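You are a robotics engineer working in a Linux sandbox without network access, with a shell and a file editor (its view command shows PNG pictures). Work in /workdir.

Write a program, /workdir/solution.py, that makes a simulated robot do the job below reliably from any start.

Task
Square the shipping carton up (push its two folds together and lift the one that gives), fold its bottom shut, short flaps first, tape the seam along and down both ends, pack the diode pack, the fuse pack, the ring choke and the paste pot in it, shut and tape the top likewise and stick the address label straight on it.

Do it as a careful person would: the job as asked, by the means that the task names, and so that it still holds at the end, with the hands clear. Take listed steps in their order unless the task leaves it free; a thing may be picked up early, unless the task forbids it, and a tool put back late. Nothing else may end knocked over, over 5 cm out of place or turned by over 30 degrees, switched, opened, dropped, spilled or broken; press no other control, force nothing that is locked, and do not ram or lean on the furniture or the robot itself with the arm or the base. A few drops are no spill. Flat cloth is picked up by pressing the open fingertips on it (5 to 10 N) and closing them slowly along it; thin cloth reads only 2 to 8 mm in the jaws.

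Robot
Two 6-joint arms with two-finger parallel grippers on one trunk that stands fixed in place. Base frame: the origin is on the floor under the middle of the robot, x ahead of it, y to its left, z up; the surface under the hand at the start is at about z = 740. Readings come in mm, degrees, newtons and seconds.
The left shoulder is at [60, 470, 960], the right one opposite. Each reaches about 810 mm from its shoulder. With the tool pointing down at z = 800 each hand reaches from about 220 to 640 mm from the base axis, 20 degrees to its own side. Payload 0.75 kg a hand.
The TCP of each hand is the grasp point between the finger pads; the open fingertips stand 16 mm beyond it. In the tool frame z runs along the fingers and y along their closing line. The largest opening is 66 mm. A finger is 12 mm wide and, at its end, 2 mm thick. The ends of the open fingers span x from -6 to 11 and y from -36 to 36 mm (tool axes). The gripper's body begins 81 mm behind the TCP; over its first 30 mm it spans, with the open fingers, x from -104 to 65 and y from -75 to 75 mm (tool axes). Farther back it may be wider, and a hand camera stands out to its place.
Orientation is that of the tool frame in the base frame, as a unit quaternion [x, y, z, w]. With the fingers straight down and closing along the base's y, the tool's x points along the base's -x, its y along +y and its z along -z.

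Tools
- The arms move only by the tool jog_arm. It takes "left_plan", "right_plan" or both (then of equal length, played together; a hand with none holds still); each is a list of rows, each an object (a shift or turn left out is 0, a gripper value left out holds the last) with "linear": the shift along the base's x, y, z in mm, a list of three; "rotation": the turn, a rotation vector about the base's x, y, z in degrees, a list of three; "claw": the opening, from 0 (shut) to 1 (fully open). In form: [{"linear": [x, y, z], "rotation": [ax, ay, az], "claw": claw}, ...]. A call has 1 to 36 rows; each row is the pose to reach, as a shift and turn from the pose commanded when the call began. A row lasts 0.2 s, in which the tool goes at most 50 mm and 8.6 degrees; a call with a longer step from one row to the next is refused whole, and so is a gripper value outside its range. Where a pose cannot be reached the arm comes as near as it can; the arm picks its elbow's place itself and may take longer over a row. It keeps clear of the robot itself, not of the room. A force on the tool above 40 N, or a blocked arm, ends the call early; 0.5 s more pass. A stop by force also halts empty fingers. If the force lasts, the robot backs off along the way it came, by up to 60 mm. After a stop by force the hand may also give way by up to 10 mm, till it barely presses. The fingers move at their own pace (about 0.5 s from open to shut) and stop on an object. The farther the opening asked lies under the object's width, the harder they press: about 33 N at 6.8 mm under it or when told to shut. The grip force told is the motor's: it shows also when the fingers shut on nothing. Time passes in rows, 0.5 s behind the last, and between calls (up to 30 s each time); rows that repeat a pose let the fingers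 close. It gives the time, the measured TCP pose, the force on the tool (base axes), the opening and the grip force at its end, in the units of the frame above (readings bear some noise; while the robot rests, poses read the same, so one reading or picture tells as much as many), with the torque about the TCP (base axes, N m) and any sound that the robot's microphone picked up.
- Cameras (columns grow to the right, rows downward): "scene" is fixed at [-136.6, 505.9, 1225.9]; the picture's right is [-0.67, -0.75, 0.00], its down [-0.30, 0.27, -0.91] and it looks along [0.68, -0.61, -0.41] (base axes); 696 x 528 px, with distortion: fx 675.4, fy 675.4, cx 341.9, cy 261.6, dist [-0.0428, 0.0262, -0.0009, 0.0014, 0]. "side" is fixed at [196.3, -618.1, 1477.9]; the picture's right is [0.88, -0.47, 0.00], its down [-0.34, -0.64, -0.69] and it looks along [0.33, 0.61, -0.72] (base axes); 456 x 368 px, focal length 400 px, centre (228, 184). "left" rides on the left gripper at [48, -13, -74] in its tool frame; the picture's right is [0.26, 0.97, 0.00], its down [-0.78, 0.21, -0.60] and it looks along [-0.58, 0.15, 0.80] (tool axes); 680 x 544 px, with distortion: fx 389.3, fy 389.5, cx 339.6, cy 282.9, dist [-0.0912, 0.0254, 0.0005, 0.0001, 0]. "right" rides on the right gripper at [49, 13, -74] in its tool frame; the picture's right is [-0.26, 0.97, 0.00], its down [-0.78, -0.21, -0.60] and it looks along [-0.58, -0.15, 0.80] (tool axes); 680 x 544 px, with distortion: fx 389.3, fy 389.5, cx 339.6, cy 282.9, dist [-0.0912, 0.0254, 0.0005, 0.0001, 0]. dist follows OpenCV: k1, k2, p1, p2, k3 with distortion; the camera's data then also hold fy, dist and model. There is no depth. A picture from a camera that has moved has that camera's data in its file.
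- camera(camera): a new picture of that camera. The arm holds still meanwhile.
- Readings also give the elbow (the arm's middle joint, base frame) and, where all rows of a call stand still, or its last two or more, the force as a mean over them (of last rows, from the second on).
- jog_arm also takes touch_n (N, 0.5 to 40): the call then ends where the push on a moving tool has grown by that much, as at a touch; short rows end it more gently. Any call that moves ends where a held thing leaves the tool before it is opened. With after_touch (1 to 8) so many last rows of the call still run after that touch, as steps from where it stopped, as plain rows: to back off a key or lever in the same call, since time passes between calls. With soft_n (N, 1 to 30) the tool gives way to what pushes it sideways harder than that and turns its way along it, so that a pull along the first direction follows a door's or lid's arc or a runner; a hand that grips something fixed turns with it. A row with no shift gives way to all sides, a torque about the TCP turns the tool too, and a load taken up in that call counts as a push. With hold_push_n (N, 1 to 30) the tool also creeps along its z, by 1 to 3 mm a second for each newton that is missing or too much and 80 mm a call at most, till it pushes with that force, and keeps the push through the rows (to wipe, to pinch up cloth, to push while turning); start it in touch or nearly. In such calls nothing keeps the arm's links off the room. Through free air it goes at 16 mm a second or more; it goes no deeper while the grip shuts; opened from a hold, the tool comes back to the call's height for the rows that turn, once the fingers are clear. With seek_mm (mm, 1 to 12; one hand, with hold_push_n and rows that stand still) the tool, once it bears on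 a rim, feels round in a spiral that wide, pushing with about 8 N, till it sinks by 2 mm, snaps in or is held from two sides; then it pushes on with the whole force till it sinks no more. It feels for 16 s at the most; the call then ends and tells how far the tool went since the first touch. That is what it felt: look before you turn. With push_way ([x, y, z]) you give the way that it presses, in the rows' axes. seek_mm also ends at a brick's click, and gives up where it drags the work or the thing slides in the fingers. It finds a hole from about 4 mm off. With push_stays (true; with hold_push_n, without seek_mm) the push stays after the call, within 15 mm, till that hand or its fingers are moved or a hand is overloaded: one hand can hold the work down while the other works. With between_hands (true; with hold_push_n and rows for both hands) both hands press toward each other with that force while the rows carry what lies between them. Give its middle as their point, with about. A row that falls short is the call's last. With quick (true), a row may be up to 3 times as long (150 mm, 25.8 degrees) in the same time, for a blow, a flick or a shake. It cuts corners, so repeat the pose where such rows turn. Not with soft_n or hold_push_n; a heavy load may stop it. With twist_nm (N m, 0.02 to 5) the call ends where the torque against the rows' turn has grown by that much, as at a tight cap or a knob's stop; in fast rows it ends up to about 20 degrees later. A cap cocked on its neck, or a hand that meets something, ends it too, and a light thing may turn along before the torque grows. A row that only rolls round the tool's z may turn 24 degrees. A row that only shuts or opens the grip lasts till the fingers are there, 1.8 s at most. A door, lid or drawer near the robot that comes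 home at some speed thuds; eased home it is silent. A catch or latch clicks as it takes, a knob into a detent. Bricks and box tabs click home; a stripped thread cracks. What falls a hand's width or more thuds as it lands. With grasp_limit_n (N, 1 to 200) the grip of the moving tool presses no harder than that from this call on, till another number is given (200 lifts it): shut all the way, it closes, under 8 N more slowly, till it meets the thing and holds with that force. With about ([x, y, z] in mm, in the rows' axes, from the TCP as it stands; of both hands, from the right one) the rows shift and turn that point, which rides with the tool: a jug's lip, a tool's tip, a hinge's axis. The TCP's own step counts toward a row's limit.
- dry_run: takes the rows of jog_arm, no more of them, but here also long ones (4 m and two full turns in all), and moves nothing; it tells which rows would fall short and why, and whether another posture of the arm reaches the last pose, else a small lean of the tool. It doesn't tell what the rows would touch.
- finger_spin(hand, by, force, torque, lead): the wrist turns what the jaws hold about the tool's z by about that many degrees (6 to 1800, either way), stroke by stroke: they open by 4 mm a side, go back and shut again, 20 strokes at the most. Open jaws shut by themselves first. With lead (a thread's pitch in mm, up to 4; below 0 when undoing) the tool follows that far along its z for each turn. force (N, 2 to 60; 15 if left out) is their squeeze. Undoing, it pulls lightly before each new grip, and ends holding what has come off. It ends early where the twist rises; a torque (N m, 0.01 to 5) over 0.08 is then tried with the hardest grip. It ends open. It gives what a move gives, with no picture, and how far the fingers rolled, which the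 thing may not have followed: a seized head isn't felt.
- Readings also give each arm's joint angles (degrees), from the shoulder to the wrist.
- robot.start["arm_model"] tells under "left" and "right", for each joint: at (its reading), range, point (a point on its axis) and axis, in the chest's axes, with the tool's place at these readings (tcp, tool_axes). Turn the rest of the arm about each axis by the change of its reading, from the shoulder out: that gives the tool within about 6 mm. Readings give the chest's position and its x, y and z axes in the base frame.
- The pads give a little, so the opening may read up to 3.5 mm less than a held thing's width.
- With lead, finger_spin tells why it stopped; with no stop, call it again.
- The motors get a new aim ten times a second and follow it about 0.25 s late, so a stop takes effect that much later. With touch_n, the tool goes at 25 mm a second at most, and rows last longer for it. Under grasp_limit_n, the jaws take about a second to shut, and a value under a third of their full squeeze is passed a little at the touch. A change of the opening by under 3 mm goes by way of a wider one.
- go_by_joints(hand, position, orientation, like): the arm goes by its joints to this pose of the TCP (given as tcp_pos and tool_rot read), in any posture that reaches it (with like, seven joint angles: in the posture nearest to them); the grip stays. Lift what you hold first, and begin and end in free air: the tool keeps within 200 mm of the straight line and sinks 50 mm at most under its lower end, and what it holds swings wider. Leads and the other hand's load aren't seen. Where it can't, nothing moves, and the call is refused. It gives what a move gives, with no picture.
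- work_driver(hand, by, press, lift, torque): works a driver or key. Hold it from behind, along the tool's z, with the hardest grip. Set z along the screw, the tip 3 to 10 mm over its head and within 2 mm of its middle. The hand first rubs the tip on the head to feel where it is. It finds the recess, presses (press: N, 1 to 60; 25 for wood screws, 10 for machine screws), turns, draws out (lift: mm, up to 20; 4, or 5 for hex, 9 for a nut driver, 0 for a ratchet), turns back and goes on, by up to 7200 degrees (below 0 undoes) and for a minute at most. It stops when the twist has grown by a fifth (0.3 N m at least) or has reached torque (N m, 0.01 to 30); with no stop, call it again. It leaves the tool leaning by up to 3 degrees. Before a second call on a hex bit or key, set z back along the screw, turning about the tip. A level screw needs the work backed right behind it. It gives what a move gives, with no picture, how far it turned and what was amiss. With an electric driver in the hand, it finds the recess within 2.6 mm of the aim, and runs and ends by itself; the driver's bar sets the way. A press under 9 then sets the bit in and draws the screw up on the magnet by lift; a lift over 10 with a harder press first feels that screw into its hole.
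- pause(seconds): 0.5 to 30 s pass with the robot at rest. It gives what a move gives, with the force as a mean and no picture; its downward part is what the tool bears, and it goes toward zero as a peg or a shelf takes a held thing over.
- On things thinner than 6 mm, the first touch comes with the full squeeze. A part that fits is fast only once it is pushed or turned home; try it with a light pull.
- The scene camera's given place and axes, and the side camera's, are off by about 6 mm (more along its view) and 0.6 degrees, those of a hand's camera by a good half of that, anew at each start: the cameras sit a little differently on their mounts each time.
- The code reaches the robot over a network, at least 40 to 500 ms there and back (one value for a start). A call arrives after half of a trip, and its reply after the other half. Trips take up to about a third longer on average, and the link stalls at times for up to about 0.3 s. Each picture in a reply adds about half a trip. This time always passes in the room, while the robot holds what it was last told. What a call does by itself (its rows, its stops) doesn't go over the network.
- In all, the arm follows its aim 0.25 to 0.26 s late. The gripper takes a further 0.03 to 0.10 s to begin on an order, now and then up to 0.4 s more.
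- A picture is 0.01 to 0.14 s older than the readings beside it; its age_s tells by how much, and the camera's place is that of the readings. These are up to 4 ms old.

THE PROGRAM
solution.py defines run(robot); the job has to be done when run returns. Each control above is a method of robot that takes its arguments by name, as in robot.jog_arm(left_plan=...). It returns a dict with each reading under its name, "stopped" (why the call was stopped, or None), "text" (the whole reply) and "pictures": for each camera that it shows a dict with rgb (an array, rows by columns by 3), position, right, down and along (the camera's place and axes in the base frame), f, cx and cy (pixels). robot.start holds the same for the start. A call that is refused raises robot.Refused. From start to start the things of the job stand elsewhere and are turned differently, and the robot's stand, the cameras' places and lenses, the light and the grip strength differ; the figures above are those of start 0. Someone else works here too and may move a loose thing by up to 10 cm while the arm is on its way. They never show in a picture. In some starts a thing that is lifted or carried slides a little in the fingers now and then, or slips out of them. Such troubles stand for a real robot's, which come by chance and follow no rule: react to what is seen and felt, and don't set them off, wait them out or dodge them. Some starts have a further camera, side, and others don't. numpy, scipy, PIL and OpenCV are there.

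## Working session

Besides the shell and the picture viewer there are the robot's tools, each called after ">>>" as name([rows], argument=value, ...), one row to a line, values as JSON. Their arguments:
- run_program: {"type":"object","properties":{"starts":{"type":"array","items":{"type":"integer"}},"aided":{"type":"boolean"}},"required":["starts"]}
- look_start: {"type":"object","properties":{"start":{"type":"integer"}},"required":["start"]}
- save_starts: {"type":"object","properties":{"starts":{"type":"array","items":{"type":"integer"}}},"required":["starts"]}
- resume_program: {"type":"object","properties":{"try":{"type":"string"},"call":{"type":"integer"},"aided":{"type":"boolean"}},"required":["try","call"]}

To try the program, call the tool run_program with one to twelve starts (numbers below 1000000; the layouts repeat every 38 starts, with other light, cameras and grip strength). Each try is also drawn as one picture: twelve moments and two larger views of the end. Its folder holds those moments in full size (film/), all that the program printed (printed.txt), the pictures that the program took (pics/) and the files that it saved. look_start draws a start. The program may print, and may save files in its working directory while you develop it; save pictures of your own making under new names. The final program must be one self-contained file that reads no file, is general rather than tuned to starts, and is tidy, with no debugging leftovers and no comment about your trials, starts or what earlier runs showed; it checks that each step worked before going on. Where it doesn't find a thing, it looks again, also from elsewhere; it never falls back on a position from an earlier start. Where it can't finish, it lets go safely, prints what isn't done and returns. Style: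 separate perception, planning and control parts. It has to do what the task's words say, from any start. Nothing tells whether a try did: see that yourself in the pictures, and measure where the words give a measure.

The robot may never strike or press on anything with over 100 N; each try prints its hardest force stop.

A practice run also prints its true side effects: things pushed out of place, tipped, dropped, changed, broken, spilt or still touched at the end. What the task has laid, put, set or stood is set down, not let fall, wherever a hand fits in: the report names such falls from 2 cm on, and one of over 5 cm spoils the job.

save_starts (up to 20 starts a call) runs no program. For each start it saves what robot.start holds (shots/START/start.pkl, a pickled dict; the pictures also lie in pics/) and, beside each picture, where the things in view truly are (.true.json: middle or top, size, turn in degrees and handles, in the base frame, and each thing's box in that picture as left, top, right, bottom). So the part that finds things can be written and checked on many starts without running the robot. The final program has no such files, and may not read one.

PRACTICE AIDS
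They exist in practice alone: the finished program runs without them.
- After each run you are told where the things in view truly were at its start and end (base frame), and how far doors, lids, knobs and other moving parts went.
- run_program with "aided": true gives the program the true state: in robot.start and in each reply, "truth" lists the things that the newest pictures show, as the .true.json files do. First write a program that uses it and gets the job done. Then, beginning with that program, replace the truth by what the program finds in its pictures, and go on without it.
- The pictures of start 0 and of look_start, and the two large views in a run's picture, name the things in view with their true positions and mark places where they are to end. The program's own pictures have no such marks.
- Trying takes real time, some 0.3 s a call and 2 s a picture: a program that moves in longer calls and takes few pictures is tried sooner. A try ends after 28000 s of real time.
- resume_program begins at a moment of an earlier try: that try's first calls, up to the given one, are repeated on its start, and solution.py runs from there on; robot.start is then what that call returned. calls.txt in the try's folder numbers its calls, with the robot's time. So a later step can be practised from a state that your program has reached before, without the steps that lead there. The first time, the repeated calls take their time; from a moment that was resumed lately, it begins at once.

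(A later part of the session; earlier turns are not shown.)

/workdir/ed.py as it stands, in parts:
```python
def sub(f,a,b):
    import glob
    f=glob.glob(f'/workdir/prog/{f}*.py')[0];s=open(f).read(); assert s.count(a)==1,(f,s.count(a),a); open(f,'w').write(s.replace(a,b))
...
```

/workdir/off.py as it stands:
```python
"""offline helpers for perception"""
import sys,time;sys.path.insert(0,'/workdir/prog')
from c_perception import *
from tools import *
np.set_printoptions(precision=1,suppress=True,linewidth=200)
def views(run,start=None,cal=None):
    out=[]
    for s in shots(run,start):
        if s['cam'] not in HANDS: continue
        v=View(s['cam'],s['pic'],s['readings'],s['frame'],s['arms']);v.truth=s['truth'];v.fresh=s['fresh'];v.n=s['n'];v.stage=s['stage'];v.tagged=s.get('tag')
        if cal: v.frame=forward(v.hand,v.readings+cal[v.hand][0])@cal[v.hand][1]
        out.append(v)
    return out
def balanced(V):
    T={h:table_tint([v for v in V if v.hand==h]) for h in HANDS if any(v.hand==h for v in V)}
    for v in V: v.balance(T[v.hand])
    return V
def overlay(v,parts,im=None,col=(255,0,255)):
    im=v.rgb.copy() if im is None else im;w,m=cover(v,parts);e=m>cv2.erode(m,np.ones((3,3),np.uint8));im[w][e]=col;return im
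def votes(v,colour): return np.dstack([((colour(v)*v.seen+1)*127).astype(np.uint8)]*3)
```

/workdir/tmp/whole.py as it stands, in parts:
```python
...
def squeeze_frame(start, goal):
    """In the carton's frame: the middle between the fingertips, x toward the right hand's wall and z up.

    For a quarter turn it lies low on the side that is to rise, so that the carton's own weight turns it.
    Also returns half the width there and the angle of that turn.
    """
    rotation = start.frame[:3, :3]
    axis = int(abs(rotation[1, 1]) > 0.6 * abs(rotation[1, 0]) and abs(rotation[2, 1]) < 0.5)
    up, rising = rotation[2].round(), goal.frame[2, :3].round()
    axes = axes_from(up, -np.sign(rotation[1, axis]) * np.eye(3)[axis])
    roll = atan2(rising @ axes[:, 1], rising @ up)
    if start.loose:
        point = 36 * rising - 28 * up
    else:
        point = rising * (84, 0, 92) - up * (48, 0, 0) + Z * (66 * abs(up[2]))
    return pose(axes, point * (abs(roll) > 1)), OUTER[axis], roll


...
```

```bash
cd /workdir && cat prog/e_control.py; cat prog/b_models.py
```

```text
from c_perception import *
from d_stages import *


# ======================================================================================
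# Control: soft joints, so each aim is offset by sag, friction and the push that is wanted
# ======================================================================================

SAG = np.array([0, 0.13, 0.12, 0.7, 0.3, 0])        # degrees for each N m of the arm's own weight
LAG = np.array([0.12, 0.7, 0.42, 0.15, 0.2, 0.1])   # degrees by which friction holds a joint back
GIVE = np.array([0.7, 0.13, 0.12, 0.7, 0.3, 6])     # degrees for each N m from outside
ROWS_A_CALL = 36


class Stopped(Trouble):
    """The robot ended a move early."""


def own_weight(hand, joints):
    """The torques that gravity puts on the joints."""
    points, axes, tcp = joint_axes(hand, joints)
    middles = ((points[1] + points[2]) / 2, (points[2] + points[3]) / 2, points[3] + 70 * unit(tcp - points[3]))
    torques = np.zeros(6)
    for middle, mass, carriers in zip(middles, (0.8, 0.9, 0.8), (2, 3, 6)):
        moments = np.cross(middle - points[:carriers], -9.81e-3 * mass * Z)
        torques[:carriers] += (axes[:carriers] * moments).sum(1)
    return torques


def wrench(force=(0, 0, 0), moment=(0, 0, 0)):
    return np.append(force, moment).astype(float)


class Arm:
    """One arm's calibration, readings and aim. Joint angles are true ones: readings plus offsets."""

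    def __init__(self, hand, reply):
        self.hand = hand
        self.offsets, self.mount, self.tint = np.zeros(6), MOUNT[hand], None
        self.release()
        self.read(reply)
        self.opening = self.gap
        self.let_be()

    def read(self, reply):
        """Takes the readings in; the pose, which is told more finely, refines the joint angles."""
        hand = self.hand
        joints = np.delete(np.array(reply[hand + '_joint angles'], float), 2)
        tool = forward(hand, joints)
        rotation = Rotation.from_quat(reply[hand + '_tool_rot']).as_matrix() @ tool[:3, :3].T
        error = np.append((reply[hand + '_tcp_pos'] - tool[:3, 3]) / 1000, np.radians(to_rotvec(rotation)))
        motion = jacobian(hand, joints)
        weighted = motion.T * np.repeat((5.0, 0.35), 3) ** 2
        self.readings = joints + np.degrees(np.linalg.solve(weighted @ motion + np.eye(6), weighted @ error))
        self.gap = reply[hand + '_finger_gap']
        self.force, self.moment = np.array(reply[hand + '_ft_force']), np.array(reply[hand + '_moment'])

    @property
    def joints(self):
        return self.readings + self.offsets

    @property
    def tool(self):
        return forward(self.hand, self.joints)

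    @property
    def goal(self):
        return forward(self.hand, self.target)

    @property
    def camera(self):
        return self.tool @ self.mount

    def tool_balls(self, gap=None):
        return np.vstack([finger_balls(round(self.opening if gap is None else gap)), self.load, body_balls(self.hand)])

    def balls(self):
        return arm_balls(self.hand, self.target, self.tool_balls())

    def aim(self, joints, slack, push):
        """The pose to command so that the arm rests in this posture and pushes as wanted."""
        joints = joints - self.offsets
        return forward(self.hand, joints - SAG * own_weight(self.hand, joints) + LAG * slack
                       + GIVE * (jacobian(self.hand, joints).T @ push))

    def let_be(self):
        """Takes the place where the arm is as its aim, as the robot does after a stop."""
        self.target, self.slack, self.push = self.joints, np.zeros(6), wrench()
        self.command = self.aim(self.joints, self.slack, self.push)

    def ease(self):
        """Makes the place where the arm is its goal, so that with the next move it pushes no more."""
        self.target, self.push = self.joints, wrench()

    def observe(self, gain):
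        """Corrects the idea of the commanded pose by where the free arm has come to rest."""
        self.command = blend(self.command, self.aim(self.joints, self.slack, self.push), gain)

    def hold(self, name, grip):
        self.held, self.load = (name, grip), load_balls(name, grip)

    def release(self):
        self.held, self.load = None, NO_BALLS

    def recalibrate(self, offsets, mount, tint):
        self.target = self.target + offsets - self.offsets
        self.offsets, self.mount, self.tint = offsets, mount, tint


def holds(arm):
    """Whether the jaws stand as far apart as the held thing is thick; a label is too thin to tell."""
    name = arm.held[0]
    return name == 'label' or arm.gap > (GOODS[name][2] - 8 if name in GOODS else 9)


class Rig:
    """Both arms and the cameras."""

    def __init__(self, robot, scene):
        self.robot, self.scene = robot, scene
        self.arms = {hand: Arm(hand, robot.start) for hand in HANDS}
        self.heard = ''
        self.rng = np.random.default_rng(0)

    def __getitem__(self, hand):
        return self.arms[hand]

    def take(self, reply):
        if 'left_tcp_pos' in reply:
            for arm in self.arms.values():
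                arm.read(reply)
        self.heard += ''.join(line for line in reply['text'].splitlines() if line.startswith('heard'))
        return reply

    def play(self, rows, gaps=None, pushes=None):
        """Plays postures for one or both hands, while the pushes go over to the new ones."""
        gaps, pushes = gaps or {}, pushes or {}
        count = max(map(len, rows.values()))
        steps = {}
        for hand, way in rows.items():
            arm = self[hand]
            arm.opening = gaps.get(hand, arm.opening)
            last, slack, steps[hand] = arm.target, arm.slack, []
            wanted = np.append(pushes.get(hand, arm.push), np.zeros(3))[:6]
            for joints, push in zip(list(way) + [way[-1]] * (count - len(way)), np.linspace(arm.push, wanted, count + 1)[1:]):
                slack, last = np.clip(slack + (joints - last) / 0.12, -1, 1), joints
                steps[hand].append((joints, slack, push, arm.aim(joints, slack, push)))
        for first in range(0, count, ROWS_A_CALL):
            plans = {}
            for hand in rows:
                arm, part = self[hand], steps[hand][first:first + ROWS_A_CALL]
                claw = {'claw': min(gaps[hand] / FULL_GAP, 1.0)} if hand in gaps else {}
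                plans[hand + '_plan'] = [dict(linear=(aim[:3, 3] - arm.command[:3, 3]).tolist(), **claw,
                                              rotation=to_rotvec(aim[:3, :3] @ arm.command[:3, :3].T).tolist())
                                         for *_, aim in part]
            reply = self.take(self.robot.jog_arm(**plans))
            for hand in rows:
                arm = self[hand]
                arm.target, arm.slack, arm.push, arm.command = steps[hand][first:first + ROWS_A_CALL][-1]
            if reply['stopped'] or 'out of reach' in reply['text']:
                for hand in HANDS if reply['stopped'] else rows:
                    self[hand].let_be()
                raise Stopped(reply['stopped'] or 'out of reach')

    def move(self, step=20, turning=6, hold=0, gaps=None, pushes=None, **goals):
        """Straight moves through a pose or a list of poses for each hand, in step with each other."""
        goals = {hand: way if isinstance(way, list) else [way] for hand, way in goals.items()}
        legs = max(map(len, goals.values()))
        goals = {hand: [self[hand].goal] + way + way[-1:] * (legs - len(way)) for hand, way in goals.items()}
        tools = {hand: [] for hand in goals}
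        for leg in range(legs):
            spans = np.array([apart(way[leg], way[leg + 1]) for way in goals.values()]) / (step, turning)
            count = max(int(np.ceil(spans.max() - 0.01)), 1)
            for hand, way in goals.items():
                tools[hand] += [blend(way[leg], way[leg + 1], k / count) for k in range(1, count + 1)]
        rows = {hand: postures(hand, way + way[-1:] * hold) for hand, way in tools.items()}
        for hand, way in rows.items():
            if not np.abs(np.diff(np.vstack([self[hand].target, way]), axis=0)).max() < 90:
                raise Trouble(f'the {hand} arm cannot follow a straight way')
        self.play(rows, gaps, pushes)

    def stay(self, rows, gaps=None, pushes=None):
        """Changes openings or pushes on the spot."""
        self.play({hand: [self[hand].target] * rows for hand in {*(gaps or ()), *(pushes or ())}}, gaps, pushes)

    def travel(self, hand, goal, gap=None, spared=(), hold=0):
        """Goes through free air to a pose or a posture."""
        arm = self[hand]
        goal = np.asarray(goal, float) if np.ndim(goal) == 1 else postures(hand, goal)
        if not np.isfinite(goal).all():
            raise Trouble(f'a pose is out of the {hand} arm\'s reach')
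        balls = arm.tool_balls(None if gap is None else max(gap, arm.opening))
        way = free_way(hand, arm.target, goal, balls, self.scene.blocks(*spared), self[OTHER[hand]].balls(), self.rng)
        self.play({hand: joint_rows(hand, way) + [goal] * hold}, None if gap is None else {hand: gap})
        arm.observe(0.4)

    def settle(self, *hands, within=1.5, tries=3):
        """Brings free hands closer to their goals."""
        for _ in range(tries):
            rows = {}
            for hand in hands:
                arm = self[hand]
                distance, angle = apart(arm.tool, arm.goal)
                if distance > within or angle > 0.8:
                    arm.observe(1)
                    rows[hand], arm.target = [arm.target] * 2, arm.joints
            if not rows:
                return
            self.play(rows)

    def feel_down(self, *hands):
        """Lowers the hands until something holds each of them back."""
        for _ in range(7):
            sinking = [hand for hand in hands if (self[hand].tool - self[hand].goal)[2, 3] < 3.5]
            if not sinking:
                return
            self.move(step=3, hold=2, **{hand: shifted(self[hand].goal, -4 * Z) for hand in sinking})
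        raise Trouble('the fingertips do not meet the bench')

    def wait(self, seconds):
        self.take(self.robot.pause(seconds=seconds))

    def picture(self, hand):
        picture = self.take(self.robot.camera(camera=hand))['pictures'][hand]
        balls = [np.column_stack(arm_balls(arm.hand, arm.joints, arm.tool_balls(arm.gap))) for arm in self.arms.values()]
        view = View(hand, picture, self[hand].readings, self[hand].camera, np.vstack(balls))
        return view if self[hand].tint is None else view.balance(self[hand].tint)
from a_geometry import *


# ======================================================================================
# Models of the robot and the things. A block is a frame and its three half sizes.
# ======================================================================================

CORNERS = np.array(list(itertools.product((-1, 1), repeat=3)), float)
MOUNT = {'left': pose(axes_from((-0.5763, 0.1522, 0.803), np.array((0.2565, 0.9666, 0))), (48.4, -12.8, -73.9)),
         'right': pose(axes_from((-0.5763, -0.1522, 0.803), np.array((-0.2565, 0.9666, 0))), (48.4, 12.8, -73.9))}
NO_BALLS = np.zeros((0, 4))


def block(frame, low, high):
    low, high = np.asarray(low, float), np.asarray(high, float)
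    return frame @ pose(None, (low + high) / 2), np.abs(high - low) / 2


def corners(solid):
    return apply(solid[0], CORNERS * solid[1])


def balls_in(low, high, radius):
    """Rows of x, y, z and radius that fill a box."""
    axes = [np.linspace(a + radius, b - radius, int(np.ceil((b - a - 2 * radius) / (1.25 * radius))) + 1)
            if b - a > 2 * radius else [(a + b) / 2] for a, b in zip(low, high)]
    centres = np.stack(np.meshgrid(*axes), -1).reshape(-1, 3)
    return np.column_stack([centres, np.full(len(centres), radius)])


def moved_balls(frame, balls):
    return np.column_stack([apply(frame, balls[:, :3]), balls[:, 3]])


@functools.cache
def finger_balls(gap):
    slices = ((13, -3, 9, 4), (6, -4, 10, 6), (-2, -6, 11, 9), (-12, -9, 14, 13), (-25, -14, 18, 18),
              (-42, -18, 22, 22), (-64, -25, 29, 27))
    return np.vstack([balls_in((low, side * (gap + thick) / 2, z), (high, side * (gap + thick) / 2, z), max(thick / 2, 3))
                      for z, low, high, thick in slices for side in (-1, 1)])


@functools.cache
def body_balls(hand):
    camera = 13 * SIDE[hand]
    return np.vstack([balls_in((-24, -78, -97), (24, 78, -97), 17), balls_in((-5, 0, -215), (-5, 0, -100), 36),
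                      balls_in((33, camera - 21, -86), (66, camera + 21, -86), 16),
                      balls_in((25, camera, -105), (55, camera, -105), 14),
                      balls_in((-108, -27, -117), (-35, 27, -117), 22)])


def arm_balls(hand, joints, tool_balls):
    """Centres and radii of the tool's balls, then of the forearm's, for a posture or a stack of them."""
    rotations, elbow, wrist = links(hand, joints)
    tcp = wrist + WRIST_TO_TCP * rotations[5][..., 2]
    share = np.linspace(0, 1, 8)[:, None]
    forearm = elbow[..., None, :] * (1 - share) + wrist[..., None, :] * share
    tool = tcp[..., None, :] + tool_balls[:, :3] @ np.swapaxes(rotations[5], -1, -2)
    return np.concatenate([tool, forearm], -2), np.append(tool_balls[:, 3], (62, 55, 45, 40, 40, 40, 38, 40))


LENGTH, WIDTH, HEIGHT, FLAP, BOARD = 200.0, 140.0, 91.0, 70.0, 3.5
SHORT_HINGE, LONG_HINGE = 42.0, 45.5
OUTER = np.array([LENGTH + 2 * BOARD, WIDTH + 2 * BOARD, HEIGHT + 2 * BOARD]) / 2
UPRIGHT, SHUT, FLAT = (0, 0, 0, 0), (90, 90, 90, 90), 2.0
LYING = pose(rot_x(90), (0, 0, OUTER[1]))


@dataclass(frozen=True)
class Carton:
    """The frame lies in the middle of the squared carton, x along the seam, z toward the flaps in work.

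    skew is the angle between the walls. up and down hold the flaps' angles from straight out,
    for the walls at +x, -x, +y and -y.
    """
    frame: np.ndarray
    skew: float = 90.0
    up: tuple = UPRIGHT
    down: tuple = UPRIGHT

    def walls(self):
        """For each wall: a frame on its inner face with x outward, its half length and its hinges' height."""
        slant = WIDTH * heading(self.skew)
        base = np.array([0, -WIDTH / 2, 0])
        places = ((base + X * LENGTH / 2 + slant / 2, self.skew - 90), (base - X * LENGTH / 2 + slant / 2, self.skew + 90),
                  (base + slant, 90), (base, -90))
        return [(self.frame @ flat_pose(*middle, yaw), half, hinge) for (middle, yaw), half, hinge in
                zip(places, (WIDTH / 2, WIDTH / 2, LENGTH / 2, LENGTH / 2), (SHORT_HINGE,) * 2 + (LONG_HINGE,) * 2)]

    def blocks(self):
        return [(self.frame @ frame, half) for frame, half in carton_blocks(self.skew, self.up, self.down)]

    def boards(self):
        solids = []
        for (wall, half, hinge), up, down in zip(self.walls(), self.up, self.down):
            solids.append(block(wall, (0, -half, -hinge), (BOARD, half, hinge)))
            for end, angle in ((1, up), (-1, down)):
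                flap = wall @ pose(rot_y(-end * angle), (0, 0, end * hinge))
                solids.append(block(flap, (0, 1.5 - half, 0), (BOARD, half - 1.5, end * FLAP)))
        return solids

    def flap(self, index, angle):
        """A frame on the hinge of an up flap at that angle: x out of its outer face, z toward its edge."""
        wall, _, hinge = self.walls()[index]
        return wall @ pose(rot_y(-angle), (0, 0, hinge))

    def points(self):
        """Points spread over the boards."""
        spread = np.array([(0, y, z) for y in np.linspace(-1, 1, 7) for z in (-1, -0.33, 0.33, 1)])
        return np.vstack([apply(frame, spread * half) for frame, half in self.blocks()])

    @property
    def middle(self):
        return apply(self.frame, WIDTH / 2 * (heading(self.skew) - Y))

    @property
    def standing(self):
        return self.frame[2, 2] > 0.5

    @property
    def lying(self):
        return self.frame[2, 1] > 0.5

    @property
    def pinchable(self):
        return self.standing and max(self.up[2:]) < 15

    @property
    def top(self):
        return self.frame[2, 3] + OUTER[2]

    @property
    def loose(self):
        """Whether the walls can still swing, with no flap folded between them."""
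        return max(self.up + self.down) < 45

    def covers(self, point):
        return (np.abs(apply(inverse(self.frame), point)[:2]) < OUTER[:2]).all()

    def at(self, frame):
        return replace(self, frame=frame)

    def skewed(self, skew):
        """The same carton with its walls swung; one that lies keeps its lowest wall, any other its middle."""
        carton = replace(self, skew=float(np.clip(skew, FLAT, 135)))
        return carton if self.lying else carton.at(shifted(self.frame, self.middle - carton.middle))

    def moved(self, shift, swing):
        """The same carton, turned about the vertical through its middle and shifted."""
        return self.at(pose(rot_z(swing), self.middle + shift) @ shifted(self.frame, -self.middle))

    def on(self, table):
        """The same carton, raised or lowered to rest on the table."""
        return self.at(shifted(self.frame, Z * (table - min(corners(solid)[:, 2].min() for solid in self.blocks()))))

    def footing(self):
        """For a carton that lies on its wall: a frame under that wall's middle, x toward the right fold, z up."""
        return self.frame @ inverse(LYING)


@functools.lru_cache(200)
def carton_blocks(skew, up, down):
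    return Carton(WORLD, skew, up, down).boards()


def flat_carton(middle):
    return Carton(middle @ pose(None, (-WIDTH / 2, 0, 0)) @ LYING, FLAT)


# The tape gun's frame lies in its roller: x from the handle to the nose, z along the roller.
GUN_HALF = 29.0
GUN_WEIGHT, GUN_MIDDLE = 5.0, np.array([-110, 45, 0.0])
GUN_BLOCKS = (((-162, 4, -29), (-52, 114, 29)), ((-296, 20, -29), (-160, 44, 20)), ((-60, -14, -29), (14, 40, 35)))
GUN_BALLS = np.vstack([balls_in((-296, 21, -14), (-160, 43, 14), 13), balls_in((-60, -12, -29), (12, 12, 40), 12),
                       balls_in((-50, 12, -29), (-8, 30, 29), 9),
                       [(-107 + 36 * cos(a), 59 + 36 * sin(a), z, 20) for a in range(0, 360, 30) for z in (-9, 9)]])
ROLLER = 12.5

FEEDER_SIZE = np.array([118, 120, 75.0])
LABEL_SIZE = np.array([114, 76.0])
TRAY_SIZE = np.array([210, 170, 12.0])
TRAY_FLOOR = 5.0
GOODS = {'diode pack': np.array([80, 45, 28.0]), 'fuse pack': np.array([60, 40, 30.0]),
         'ring choke': np.array([46, 46, 22.0]), 'paste pot': np.array([46, 46, 30.0])}
ROUND = ('ring choke', 'paste pot')


def standing(frame, size):
    """The block of a thing whose frame lies in the middle of its foot."""
    return block(frame, size * (-0.5, -0.5, 0), size * (0.5, 0.5, 1))


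def load_balls(name, grip):
    """The balls, in the tool's frame, of a thing that is held at the pose grip in its own frame."""
    if name == 'label':
        return np.array([(0, 0, 30, 45.0), (0, -45, 50, 45)])
    size = GOODS.get(name)
    return moved_balls(inverse(grip), GUN_BALLS if size is None else balls_in(size * (-0.5, -0.5, 0), size * (0.5, 0.5, 1), 10))


@dataclass
class Scene:
    """What is known of the room. Until a part of it is seen, a generous block stands for it."""
    table: float = 741.0
    edge: np.ndarray = field(default_factory=lambda: flat_pose(280, -475, 741, 0))
    card: list = field(default_factory=lambda: [block(WORLD, (630, -600, 740), (900, 500, 1020))])
    carton: Carton = None
    gun: np.ndarray = None
    feeder: np.ndarray = None
    label: np.ndarray = None
    tray: np.ndarray = None
    goods: dict = field(default_factory=dict)

    def solids(self):
        found = {'table': [block(self.edge, (0, -600, -100), (900, 1500, 0))], 'card': self.card,
                 'stand': [block(WORLD, (-300, -700, 600), (170, 700, 835))]
                 + [block(pose(None, place), (-55, -55, -130), (55, 55, 25)) for place in SHOULDER.values()]}
        if self.carton is not None:
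            found['carton'] = self.carton.blocks()
        if self.gun is not None:
            found['gun'] = [block(self.gun, *extent) for extent in GUN_BLOCKS]
        if self.feeder is not None:
            found['feeder'] = [standing(self.feeder, FEEDER_SIZE)]
        if self.label is not None:
            found['label'] = [standing(self.label, np.append(LABEL_SIZE, 2))]
        if self.tray is not None:
            found['tray'] = [standing(self.tray, TRAY_SIZE)]
        found.update({name: [standing(frame, GOODS[name])] for name, frame in self.goods.items()})
        if self.feeder is None or self.carton is None:
            found['unseen'] = [block(WORLD, (240, -800, 740), (900, 500, self.table + 90))]
        return found

    def floor_at(self, point):
        on_tray = (np.abs(apply(inverse(self.tray), point)[:2]) < TRAY_SIZE[:2] / 2).all()
        return self.table + TRAY_FLOOR * on_tray

    def take(self, name):
        """The thing is in a hand now."""
        if name in GOODS:
            del self.goods[name]
        else:
            setattr(self, name, None)

    def lose(self, name, frame):
        """The thing has left the hand at that frame, and lies about there."""
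        below = flat_pose(*frame[:2, 3], self.floor_at(frame[:3, 3]) + GUN_HALF * (name == 'gun'), atan2(-frame[0, 1], frame[1, 1]))
        if name in GOODS:
            self.goods[name] = below
        else:
            setattr(self, name, below)

    def only(self, *names):
        return [solid for name in names for solid in self.solids()[name]]

    def blocks(self, *spared):
        return [solid for name, solids in self.solids().items() if name not in spared for solid in solids]
```

```bash
cd /workdir && cat build.py dev.py o.sh ed.py sv.py; grep -h "^==" runs/052_start0/out.txt
```

```text
"""build.py [final] | [key=value ...]: writes solution.py; the dev form loads dev.py with those settings."""
import glob,re,sys
parts=[re.sub(r'^(from [a-z]_\w+ import \*\n)+\s*','',open(p).read()) for p in sorted(glob.glob('/workdir/prog/[a-z]_*.py'))]
code='\n\n'.join(parts)
open('/workdir/tmp/whole.py','w').write(code)
if sys.argv[1:]!=['final']:
    code+=f"\n\nSETTINGS = dict({', '.join(sys.argv[1:])})\n"+open('/workdir/dev.py').read()
open('/workdir/solution.py','w').write(code)
import sys, pickle, glob, time, traceback, os
np.set_printoptions(precision=1, suppress=True, linewidth=200)
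class Spy:
    """counts calls, keeps pictures and truth"""
    def __init__(s, robot): s.r=robot; s.start=robot.start; s.Refused=robot.Refused; s.n=0; s.truth={}; s.last=robot.start; s.note(robot.start)
    def note(s, rep):
        s.fresh={t['name'].replace('shipping carton','c'):t for t in rep.get('truth') or []}; s.truth.update(s.fresh); s.last=rep
    def __getattr__(s, name):
        def call(**kw):
            rep=getattr(s.r,name)(**kw); s.n+=1; s.note(rep)
            extra=[l for l in rep['text'].split('\n') if not l.startswith(('stops so far','t:','left_','right_','chest','left joints','right joints'))]
            if extra and name!='camera' and extra!=['heard: rip']: print(s.n,'!!',extra)
            return rep
        return call
SHOTS=[]; SPY=None; STAGE=['']; TRACE=open('trace.txt','w',buffering=1) if 'runs' in os.getcwd() else None
def callers(): return '>'.join(f.name for f in traceback.extract_stack() if f.name not in('run','attempt','<module>','callers','picture','play','call','<listcomp>') and 'solution' in f.filename)
_init=View.__init__
def init(self,hand,picture,readings,frame,arms):
    _init(self,hand,picture,readings,frame,arms)
    p=dict(picture); p['jpg']=cv2.imencode('.png',p.pop('rgb'))[1]
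    SHOTS.append(dict(n=SPY.n,stage=STAGE[0],cam=hand,pic=p,frame=frame,arms=arms,readings=readings,truth=dict(SPY.truth),fresh=list(SPY.fresh),tag=callers(),scene=pickle.dumps(plain(JOB.scene)),tint=JOB.rig[hand].tint))
View.__init__=init
_play=Rig.play
def play(self,rows,gaps=None,pushes=None):
    try: _play(self,rows,gaps,pushes)
    finally:
        if TRACE: print(SPY.n,f"t{SPY.last.get('t',0):.0f}",callers(),state(*rows),tr(),file=TRACE)
Rig.play=play
def plain(x):
    if isinstance(x,(Arm,Rig,Scene,Job,Carton,Eyes)): return ('@',type(x).__name__,{k:plain(v) for k,v in vars(x).items() if k!='robot' and not(k in('scene','rig') and isinstance(x,(Rig,Eyes)))})
    if isinstance(x,dict): return {k:plain(v) for k,v in x.items()}
    if isinstance(x,tuple) and x and isinstance(x[0],Carton): return [plain(v) for v in x]
    return x
def rich(x):
    if isinstance(x,tuple) and len(x)==3 and isinstance(x[0],str) and x[0]=='@':
        o=object.__new__(globals()[x[1]]); vars(o).update({k:rich(v) for k,v in x[2].items()}); return o
    if isinstance(x,dict): return {k:rich(v) for k,v in x.items()}
    if isinstance(x,list): return [rich(v) for v in x]
    return x
def tr():
    T=SPY.fresh if SPY else {}
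    c=T.get('c')
    return ' '.join(f"{''.join(w[0] for w in k.split()[1:])}={t['now']:.0f}" for k,t in sorted(T.items()) if 'now' in t and abs(t['now'])>1.4 and (k not in('c back wall','c right wall') or 'c left wall' not in T))+(f" c{np.array(c['centre'],int)}y{c['yaw']:.0f}t{c['tilt']}" if c else '')
def state(*hands):
    g=JOB.rig
    return ' '.join(f'|{h[0]} {apply(g[h].tool,FINGERTIP).round().astype(int)} e{(g[h].tool-g[h].goal)[:3,3].round().astype(int)} F{g[h].force.round().astype(int)} g{g[h].gap:.0f}' for h in hands).replace('[ ','[').replace('  ',' ')
def dbg(tag, *hands): print(SPY.n if SPY else '',tag,state(*hands),tr())
def mine():
    c=JOB.scene.carton
    return '' if c is None else f"mine{apply(c.frame,(0,-WIDTH/2-1.75,0)).round().astype(int)}y{yaw_of(c.frame):.0f} sk{c.skew:.0f} up{np.array(c.up,int)}"
_see=Eyes.see_carton
def see(self,*a,**k):
    was=mine(); v=_see(self,*a,**k); print(SPY.n,'  see',was,'->',mine(),'| true',tr()); return v
Eyes.see_carton=see
for _k in ('drag','draw','carry'):
    def _w(self,goal,*a,_f=getattr(Job,_k),_k=_k,**k):
        print(SPY.n,'  '+_k,goal.middle[:2].round(),round(yaw_of(goal.frame))); return _f(self,goal,*a,**k)
    setattr(Job,_k,_w)
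TRIES=SETTINGS.get('tries',TRIES)
if os.path.exists('/workdir/patch.py'): exec(open('/workdir/patch.py').read())
def run(robot):
    global SPY, JOB
    sys.stdout=open('out.txt','w',buffering=1); SPY=Spy(robot); JOB=job=Job(SPY); first=0; states={}; t0=time.time()
    if 'resume' in SETTINGS:
        r,first=SETTINGS['resume']; n=os.getcwd().split('start')[-1]; states=pickle.load(open(f'/workdir/runs/{r:03d}_start{n}/states.pkl','rb'))
        SPY.n,was,SPY.truth=states[first]; was=rich(was); vars(job.scene).update(vars(was.scene))
        for h in HANDS: vars(job.rig[h]).update(vars(was.rig[h]))
        vars(job.eyes).update(vars(was.eyes)); vars(job).update({k:v for k,v in vars(was).items() if k not in('rig','scene','eyes')}); job.rig.rng=was.rig.rng; job.rig.take(robot.start)
    try:
        for k,(name,stage) in list(enumerate(job.stages()))[first:SETTINGS.get('until',99)]:
            states[k]=pickle.loads(pickle.dumps((SPY.n,plain(job),SPY.truth))); STAGE[0]=k; print(f"== {k} {name} call {SPY.n} t{SPY.last.get('t',0):.0f} real {time.time()-t0:.0f}")
            job.attempt(stage) if not SETTINGS.get('once') else stage()
            states[k+1]=pickle.loads(pickle.dumps((SPY.n,plain(job),SPY.truth)))
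            pickle.dump(states,open('states.pkl','wb'))
    except Exception as e: print(SPY.n,'FAILED',(repr(e),[f.name for f in traceback.extract_tb(e.__traceback__)[1:]]) if isinstance(e,Trouble) else traceback.format_exc(limit=-4))
    print(f"== end call {SPY.n} t{SPY.last.get('t',0):.0f} real {time.time()-t0:.0f} cpu {time.process_time():.0f}")
    pickle.dump(states,open('states.pkl','wb')); pickle.dump(SHOTS,open('shots.pkl','wb'))
#!/bin/bash
# o.sh [run] : prints out.txt of all starts of the (last) run
r=${1:-$(ls /workdir/runs | grep -E '^[0-9]{3}_' | tail -1 | cut -c1-3)}
for d in /workdir/runs/$(printf %03d $((10#$r)))_start${2:-*}; do echo "##### $(basename $d)"; cut -c1-${W:-230} $d/out.txt; done
def sub(f,a,b):
    import glob
    f=glob.glob(f'/workdir/prog/{f}*.py')[0];s=open(f).read(); assert s.count(a)==1,(f,s.count(a),a); open(f,'w').write(s.replace(a,b))
def between(f,a,b,new):
    """replaces from the text a up to (not including) the text b"""
    import glob
    f=glob.glob(f'/workdir/prog/{f}*.py')[0];s=open(f).read(); assert s.count(a)==1,(f,s.count(a),a); i=s.index(a); j=s.index(b,i+1) if b else len(s); open(f,'w').write(s[:i]+new+s[j:])
"""sv.py run start first last [scale]: the pictures of those calls with the believed carton drawn in"""
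from off import *
import b_models
def rich(x):
    if isinstance(x,tuple) and len(x)==3 and isinstance(x[0],str) and x[0]=='@':
        o=object.__new__(getattr(b_models,x[1])); vars(o).update({k:rich(v) for k,v in x[2].items()}); return o
    if isinstance(x,dict): return {k:rich(v) for k,v in x.items()}
    return x
def load(run,start,a=0,b=1e9):
    out=[]
    for s in pickle.load(open(rundir(run,start)+'/shots.pkl','rb')):
        if a<=s['n']<=b:
            s['pic']['rgb']=cv2.imdecode(s['pic'].pop('jpg'),1)
            v=View(s['cam'],s['pic'],s['readings'],s['frame'],s['arms']);v.truth=s['truth'];v.n=s['n'];v.stage=s['stage'];v.tag=s['tag'];v.scene=rich(pickle.loads(s['scene']));v.fresh=s['fresh']
            if s['tint'] is not None: v.balance(s['tint'])
            out.append(v)
    return out
def drawn(v,c=None):
    im=v.rgb.copy();c=c or v.scene.carton
    if c is not None: overlay(v,[corners(b) for b in c.blocks()],im)
    return tag(im,f'{v.n} {v.tag[-28:]}')
if __name__=='__main__':
    a=sys.argv[1:];V=load(*map(int,a[:4]));mont([drawn(v) for v in V],min(len(V),3),'tmp/a.png',float(a[4]) if len(a)>4 else .6)
== 0 calibrating the cameras call 0 t0 real 0
== 1 finding the things call 36 t114 real 161
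== 2 opening the carton call 52 t0 real 213
== 3 squaring the carton call 96 t0 real 335
== 4 standing the carton up call 116 t0 real 433
== end call 177 t0 real 655 cpu 48
```

```bash
cd /workdir && python - <<'E'
from ed import *
sub('d_s',"""    if start.loose:
        point = 36 * rising - 28 * up
    else:
        point = rising * (84, 0, 92) - up * (48, 0, 0) + Z * (66 * abs(up[2]))
""","""    point = 36 * rising - 28 * up if start.loose else rising * (84, 0, 62) - up * (48, 0, 62)
""")
E
python build.py "resume=(52,4)" tries=2; grep -h "^== 4" runs/052_start*/out.txt
```

```text
== 4 standing the carton up call 116 t0 real 433
== 4 standing the carton up call 116 t0 real 449
== 4 standing the carton up call 102 t0 real 366
```

>>> resume_program(try="052_start0", call=116, aided=true)

```text
start 0: the program ran to its end; ended at 472 s after 68 calls; force stops 0; side effects: none; picture: runs/053_start0/film.png
truly, at the start (base frame, mm): shipping carton middle [476.0, -103.0, 742.0], turned -80.0 degrees; diode pack middle [593.0, 246.0, 759.0], turned -83.0 degrees; shipping carton inside top [437.0, -110.0, 813.0], turned -80.0 degrees; fuse pack middle [604.0, 150.0, 760.0], turned -83.0 degrees; ring choke middle [517.0, 240.0, 756.0], turned -83.0 degrees; paste pot middle [528.0, 146.0, 760.0], turned -83.0 degrees; address label middle [344.0, 214.0, 815.0], turned -93.0 degrees; label feeder middle [370.0, 213.0, 777.0], turned -93.0 degrees; shipping carton left bottom flap middle [395.0, -87.0, 748.0], turned to 0.0 degrees (shut 90.0, open 0.0); shipping carton front bottom flap middle [396.0, -117.0, 742.0], turned to 0.0 degrees (shut 90.0, open 0.0); shipping carton left wall middle [471.0, -74.0, 748.0], turned to 2.0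 degrees (shut 90.0, open 0.0); shipping carton back bottom flap middle [419.0, -255.0, 751.0], turned to 0.0 degrees (shut 90.0, open 0.0); goods tray middle [560.0, 200.0, 746.0], turned -83.0 degrees; shipping carton left top flap middle [548.0, -61.0, 748.0], turned to 0.0 degrees (shut 90.0, open 0.0); shipping carton right bottom flap middle [428.0, -284.0, 744.0], turned to -0.0 degrees (shut 90.0, open 0.0); shipping carton back wall middle [499.0, -241.0, 751.0], turned to 178.0 degrees (shut 90.0, open 0.0)
truly, at the end (base frame, mm): shipping carton middle [331.0, -126.0, 856.0], turned -18.0 degrees; diode pack middle [593.0, 246.0, 759.0], turned -83.0 degrees; shipping carton inside top [353.0, -58.0, 896.0], turned -18.0 degrees; fuse pack middle [604.0, 150.0, 760.0], turned -83.0 degrees; ring choke middle [517.0, 240.0, 756.0], turned -83.0 degrees; paste pot middle [528.0, 146.0, 760.0], turned -83.0 degrees; address label middle [344.0, 214.0, 815.0], turned -93.0 degrees; shipping carton front bottom flap middle [331.0, -126.0, 938.0], turned to -0.8 degrees (shut 90.0, open 0.0)
truly, parts that move: shipping carton left bottom flap turns from 90 (shut) to 0 (open) degrees: 0 at the start, 0 to 0.9 on the way, 0.8 at the end; shipping carton front bottom flap turns from 90 (shut) to 0 (open) degrees: 0 at the start, -0.8 to 0.1 on the way, -0.8 at the end; shipping carton left wall turns from 90 (shut) to 0 (open) degrees: 2 at the start, 2 to 135 on the way, 71.9 at the end; shipping carton back bottom flap turns from 90 (shut) to 0 (open) degrees: 0 at the start, -2.1 to 0 on the way, -0.2 at the end; shipping carton left top flap turns from 90 (shut) to 0 (open) degrees: 0 at the start, 0 to 0 on the way, 0 at the end; shipping carton right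 bottom flap turns from 90 (shut) to 0 (open) degrees: -0 at the start, -0 to 6.4 on the way, 0.4 at the end; shipping carton back wall turns from 90 (shut) to 0 (open) degrees: 178 at the start, 45 to 178 on the way, 108.1 at the end; shipping carton back top flap turns from 90 (shut) to 0 (open) degrees: 0 at the start, -1.2 to 0.9 on the way, 0.9 at the end
```

```bash
cd /workdir && ./o.sh; cut -c1-330 runs/053_start0/trace.txt | grep -E "carry|draw" | head -60
```

```text
##### 053_start0
== 4 standing the carton up call 116 t298 real 0
116   carry [480. -39.] -88
135   see mine[408 -42 856]y-88 sk90 up[0 0 0 0] -> mine[392 -42 856]y-65 sk66 up[0 0 0 0] | true lw=67 c[390 -49 856]y-67t90
== 5 folding the short bottom flaps call 135 t0 real 107
the carton was not found
the carton was not found
184 FAILED ("Trouble(Trouble('the carton was not found'))", ['attempt'])
== end call 184 t0 real 333 cpu 25
117 t313 stand_up>_w>carry>approach>travel |l [442 110 803] e[-1 3 -1] F[-6 2 4] g0 lw=92 c[476 -47 742]y-91t0
118 t320 stand_up>_w>carry>approach>travel |r [436 -191 795] e[-2 -1 -2] F[1 1 4] g0 lw=92 c[476 -47 742]y-91t0
121 t322 stand_up>_w>carry>approach>move |l [439 86 784] e[2 -1 1] F[-9 5 4] g0 |r [451 -166 784] e[0 1 1] F[-5 -3 5] g0 lw=92 c[476 -47 742]y-91t0
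122 t323 stand_up>_w>carry>approach>settle |l [436 87 780] e[-1 0 -3] F[5 -3 0] g0 |r [451 -167 782] e[0 0 -1] F[1 1 3] g0 lw=92 c[476 -47 742]y-91t0
123 t324 stand_up>_w>carry>approach>settle |l [438 87 784] e[0 0 1] F[-3 1 -4] g0 lw=92 c[476 -47 742]y-91t0
124 t325 stand_up>_w>carry>move |l [439 68 785] e[1 1 3] F[-9 6 3] g0 |r [450 -148 783] e[1 -1 0] F[-5 -3 4] g0 lw=89 c[476 -47 742]y-91t0
125 t327 stand_up>_w>carry>stay |r [452 -148 783] e[2 -1 -1] F[-6 -7 4] g0 |l [440 67 785] e[2 0 2] F[-1 6 3] g0 lw=89 c[477 -47 742]y-91t0
126 t330 stand_up>_w>carry>move |l [422 62 863] e[-6 -5 0] F[1 1 -7] g0 |r [436 -142 862] e[-3 5 -1] F[1 -1 -7] g0 lw=65 c[442 -36 810]y-82t30
127 t332 stand_up>_w>carry>move |l [424 59 907] e[-7 -7 0] F[2 -1 -7] g0 |r [436 -140 908] e[-4 7 1] F[-10 -4  1] g0 lw=66 c[386 -47 860]y-71t91
128 t334 stand_up>_w>carry>move |l [439 58 900] e[-7 -9 5] F[-10  8  1] g0 |r [448 -139 899] e[-4 8 3] F[-12 -5  2] g0 lw=65 c[390 -48 856]y-66t90
129 t336 stand_up>_w>carry>move |l [439 58 891] e[-6 -9 4] F[0 0 4] g0 |r [449 -138 891] e[-3 9 4] F[-2 -1 3] g0 lw=65 c[390 -48 856]y-66t90
130 t337 stand_up>_w>carry>move |l [447 85 888] e[2 -2 -1] F[12 -7 -4] g0 |r [453 -169 889] e[0 -2 0] F[12 4 -5] g0 lw=67 c[390 -49 856]y-67t90
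131 t338 stand_up>_w>carry>leave>move |l [453 107 908] e[2 0 -2] F[4 -2 -5] g0 |r [469 -193 905] e[2 -3 2] F[-12 -2  3] g0 lw=67 c[390 -49 856]y-67t90
167 t430 recover>withdraw>stay |r [261 -329 1305] e[-1 -1 0] F[1 2 3] g66  c[ 331 -126  856]y-18t90
168 t432 recover>withdraw>stay |l [206 206 1308] e[0 0 0] F[2 -2 2] g66  c[ 331 -126  856]y-18t90
```

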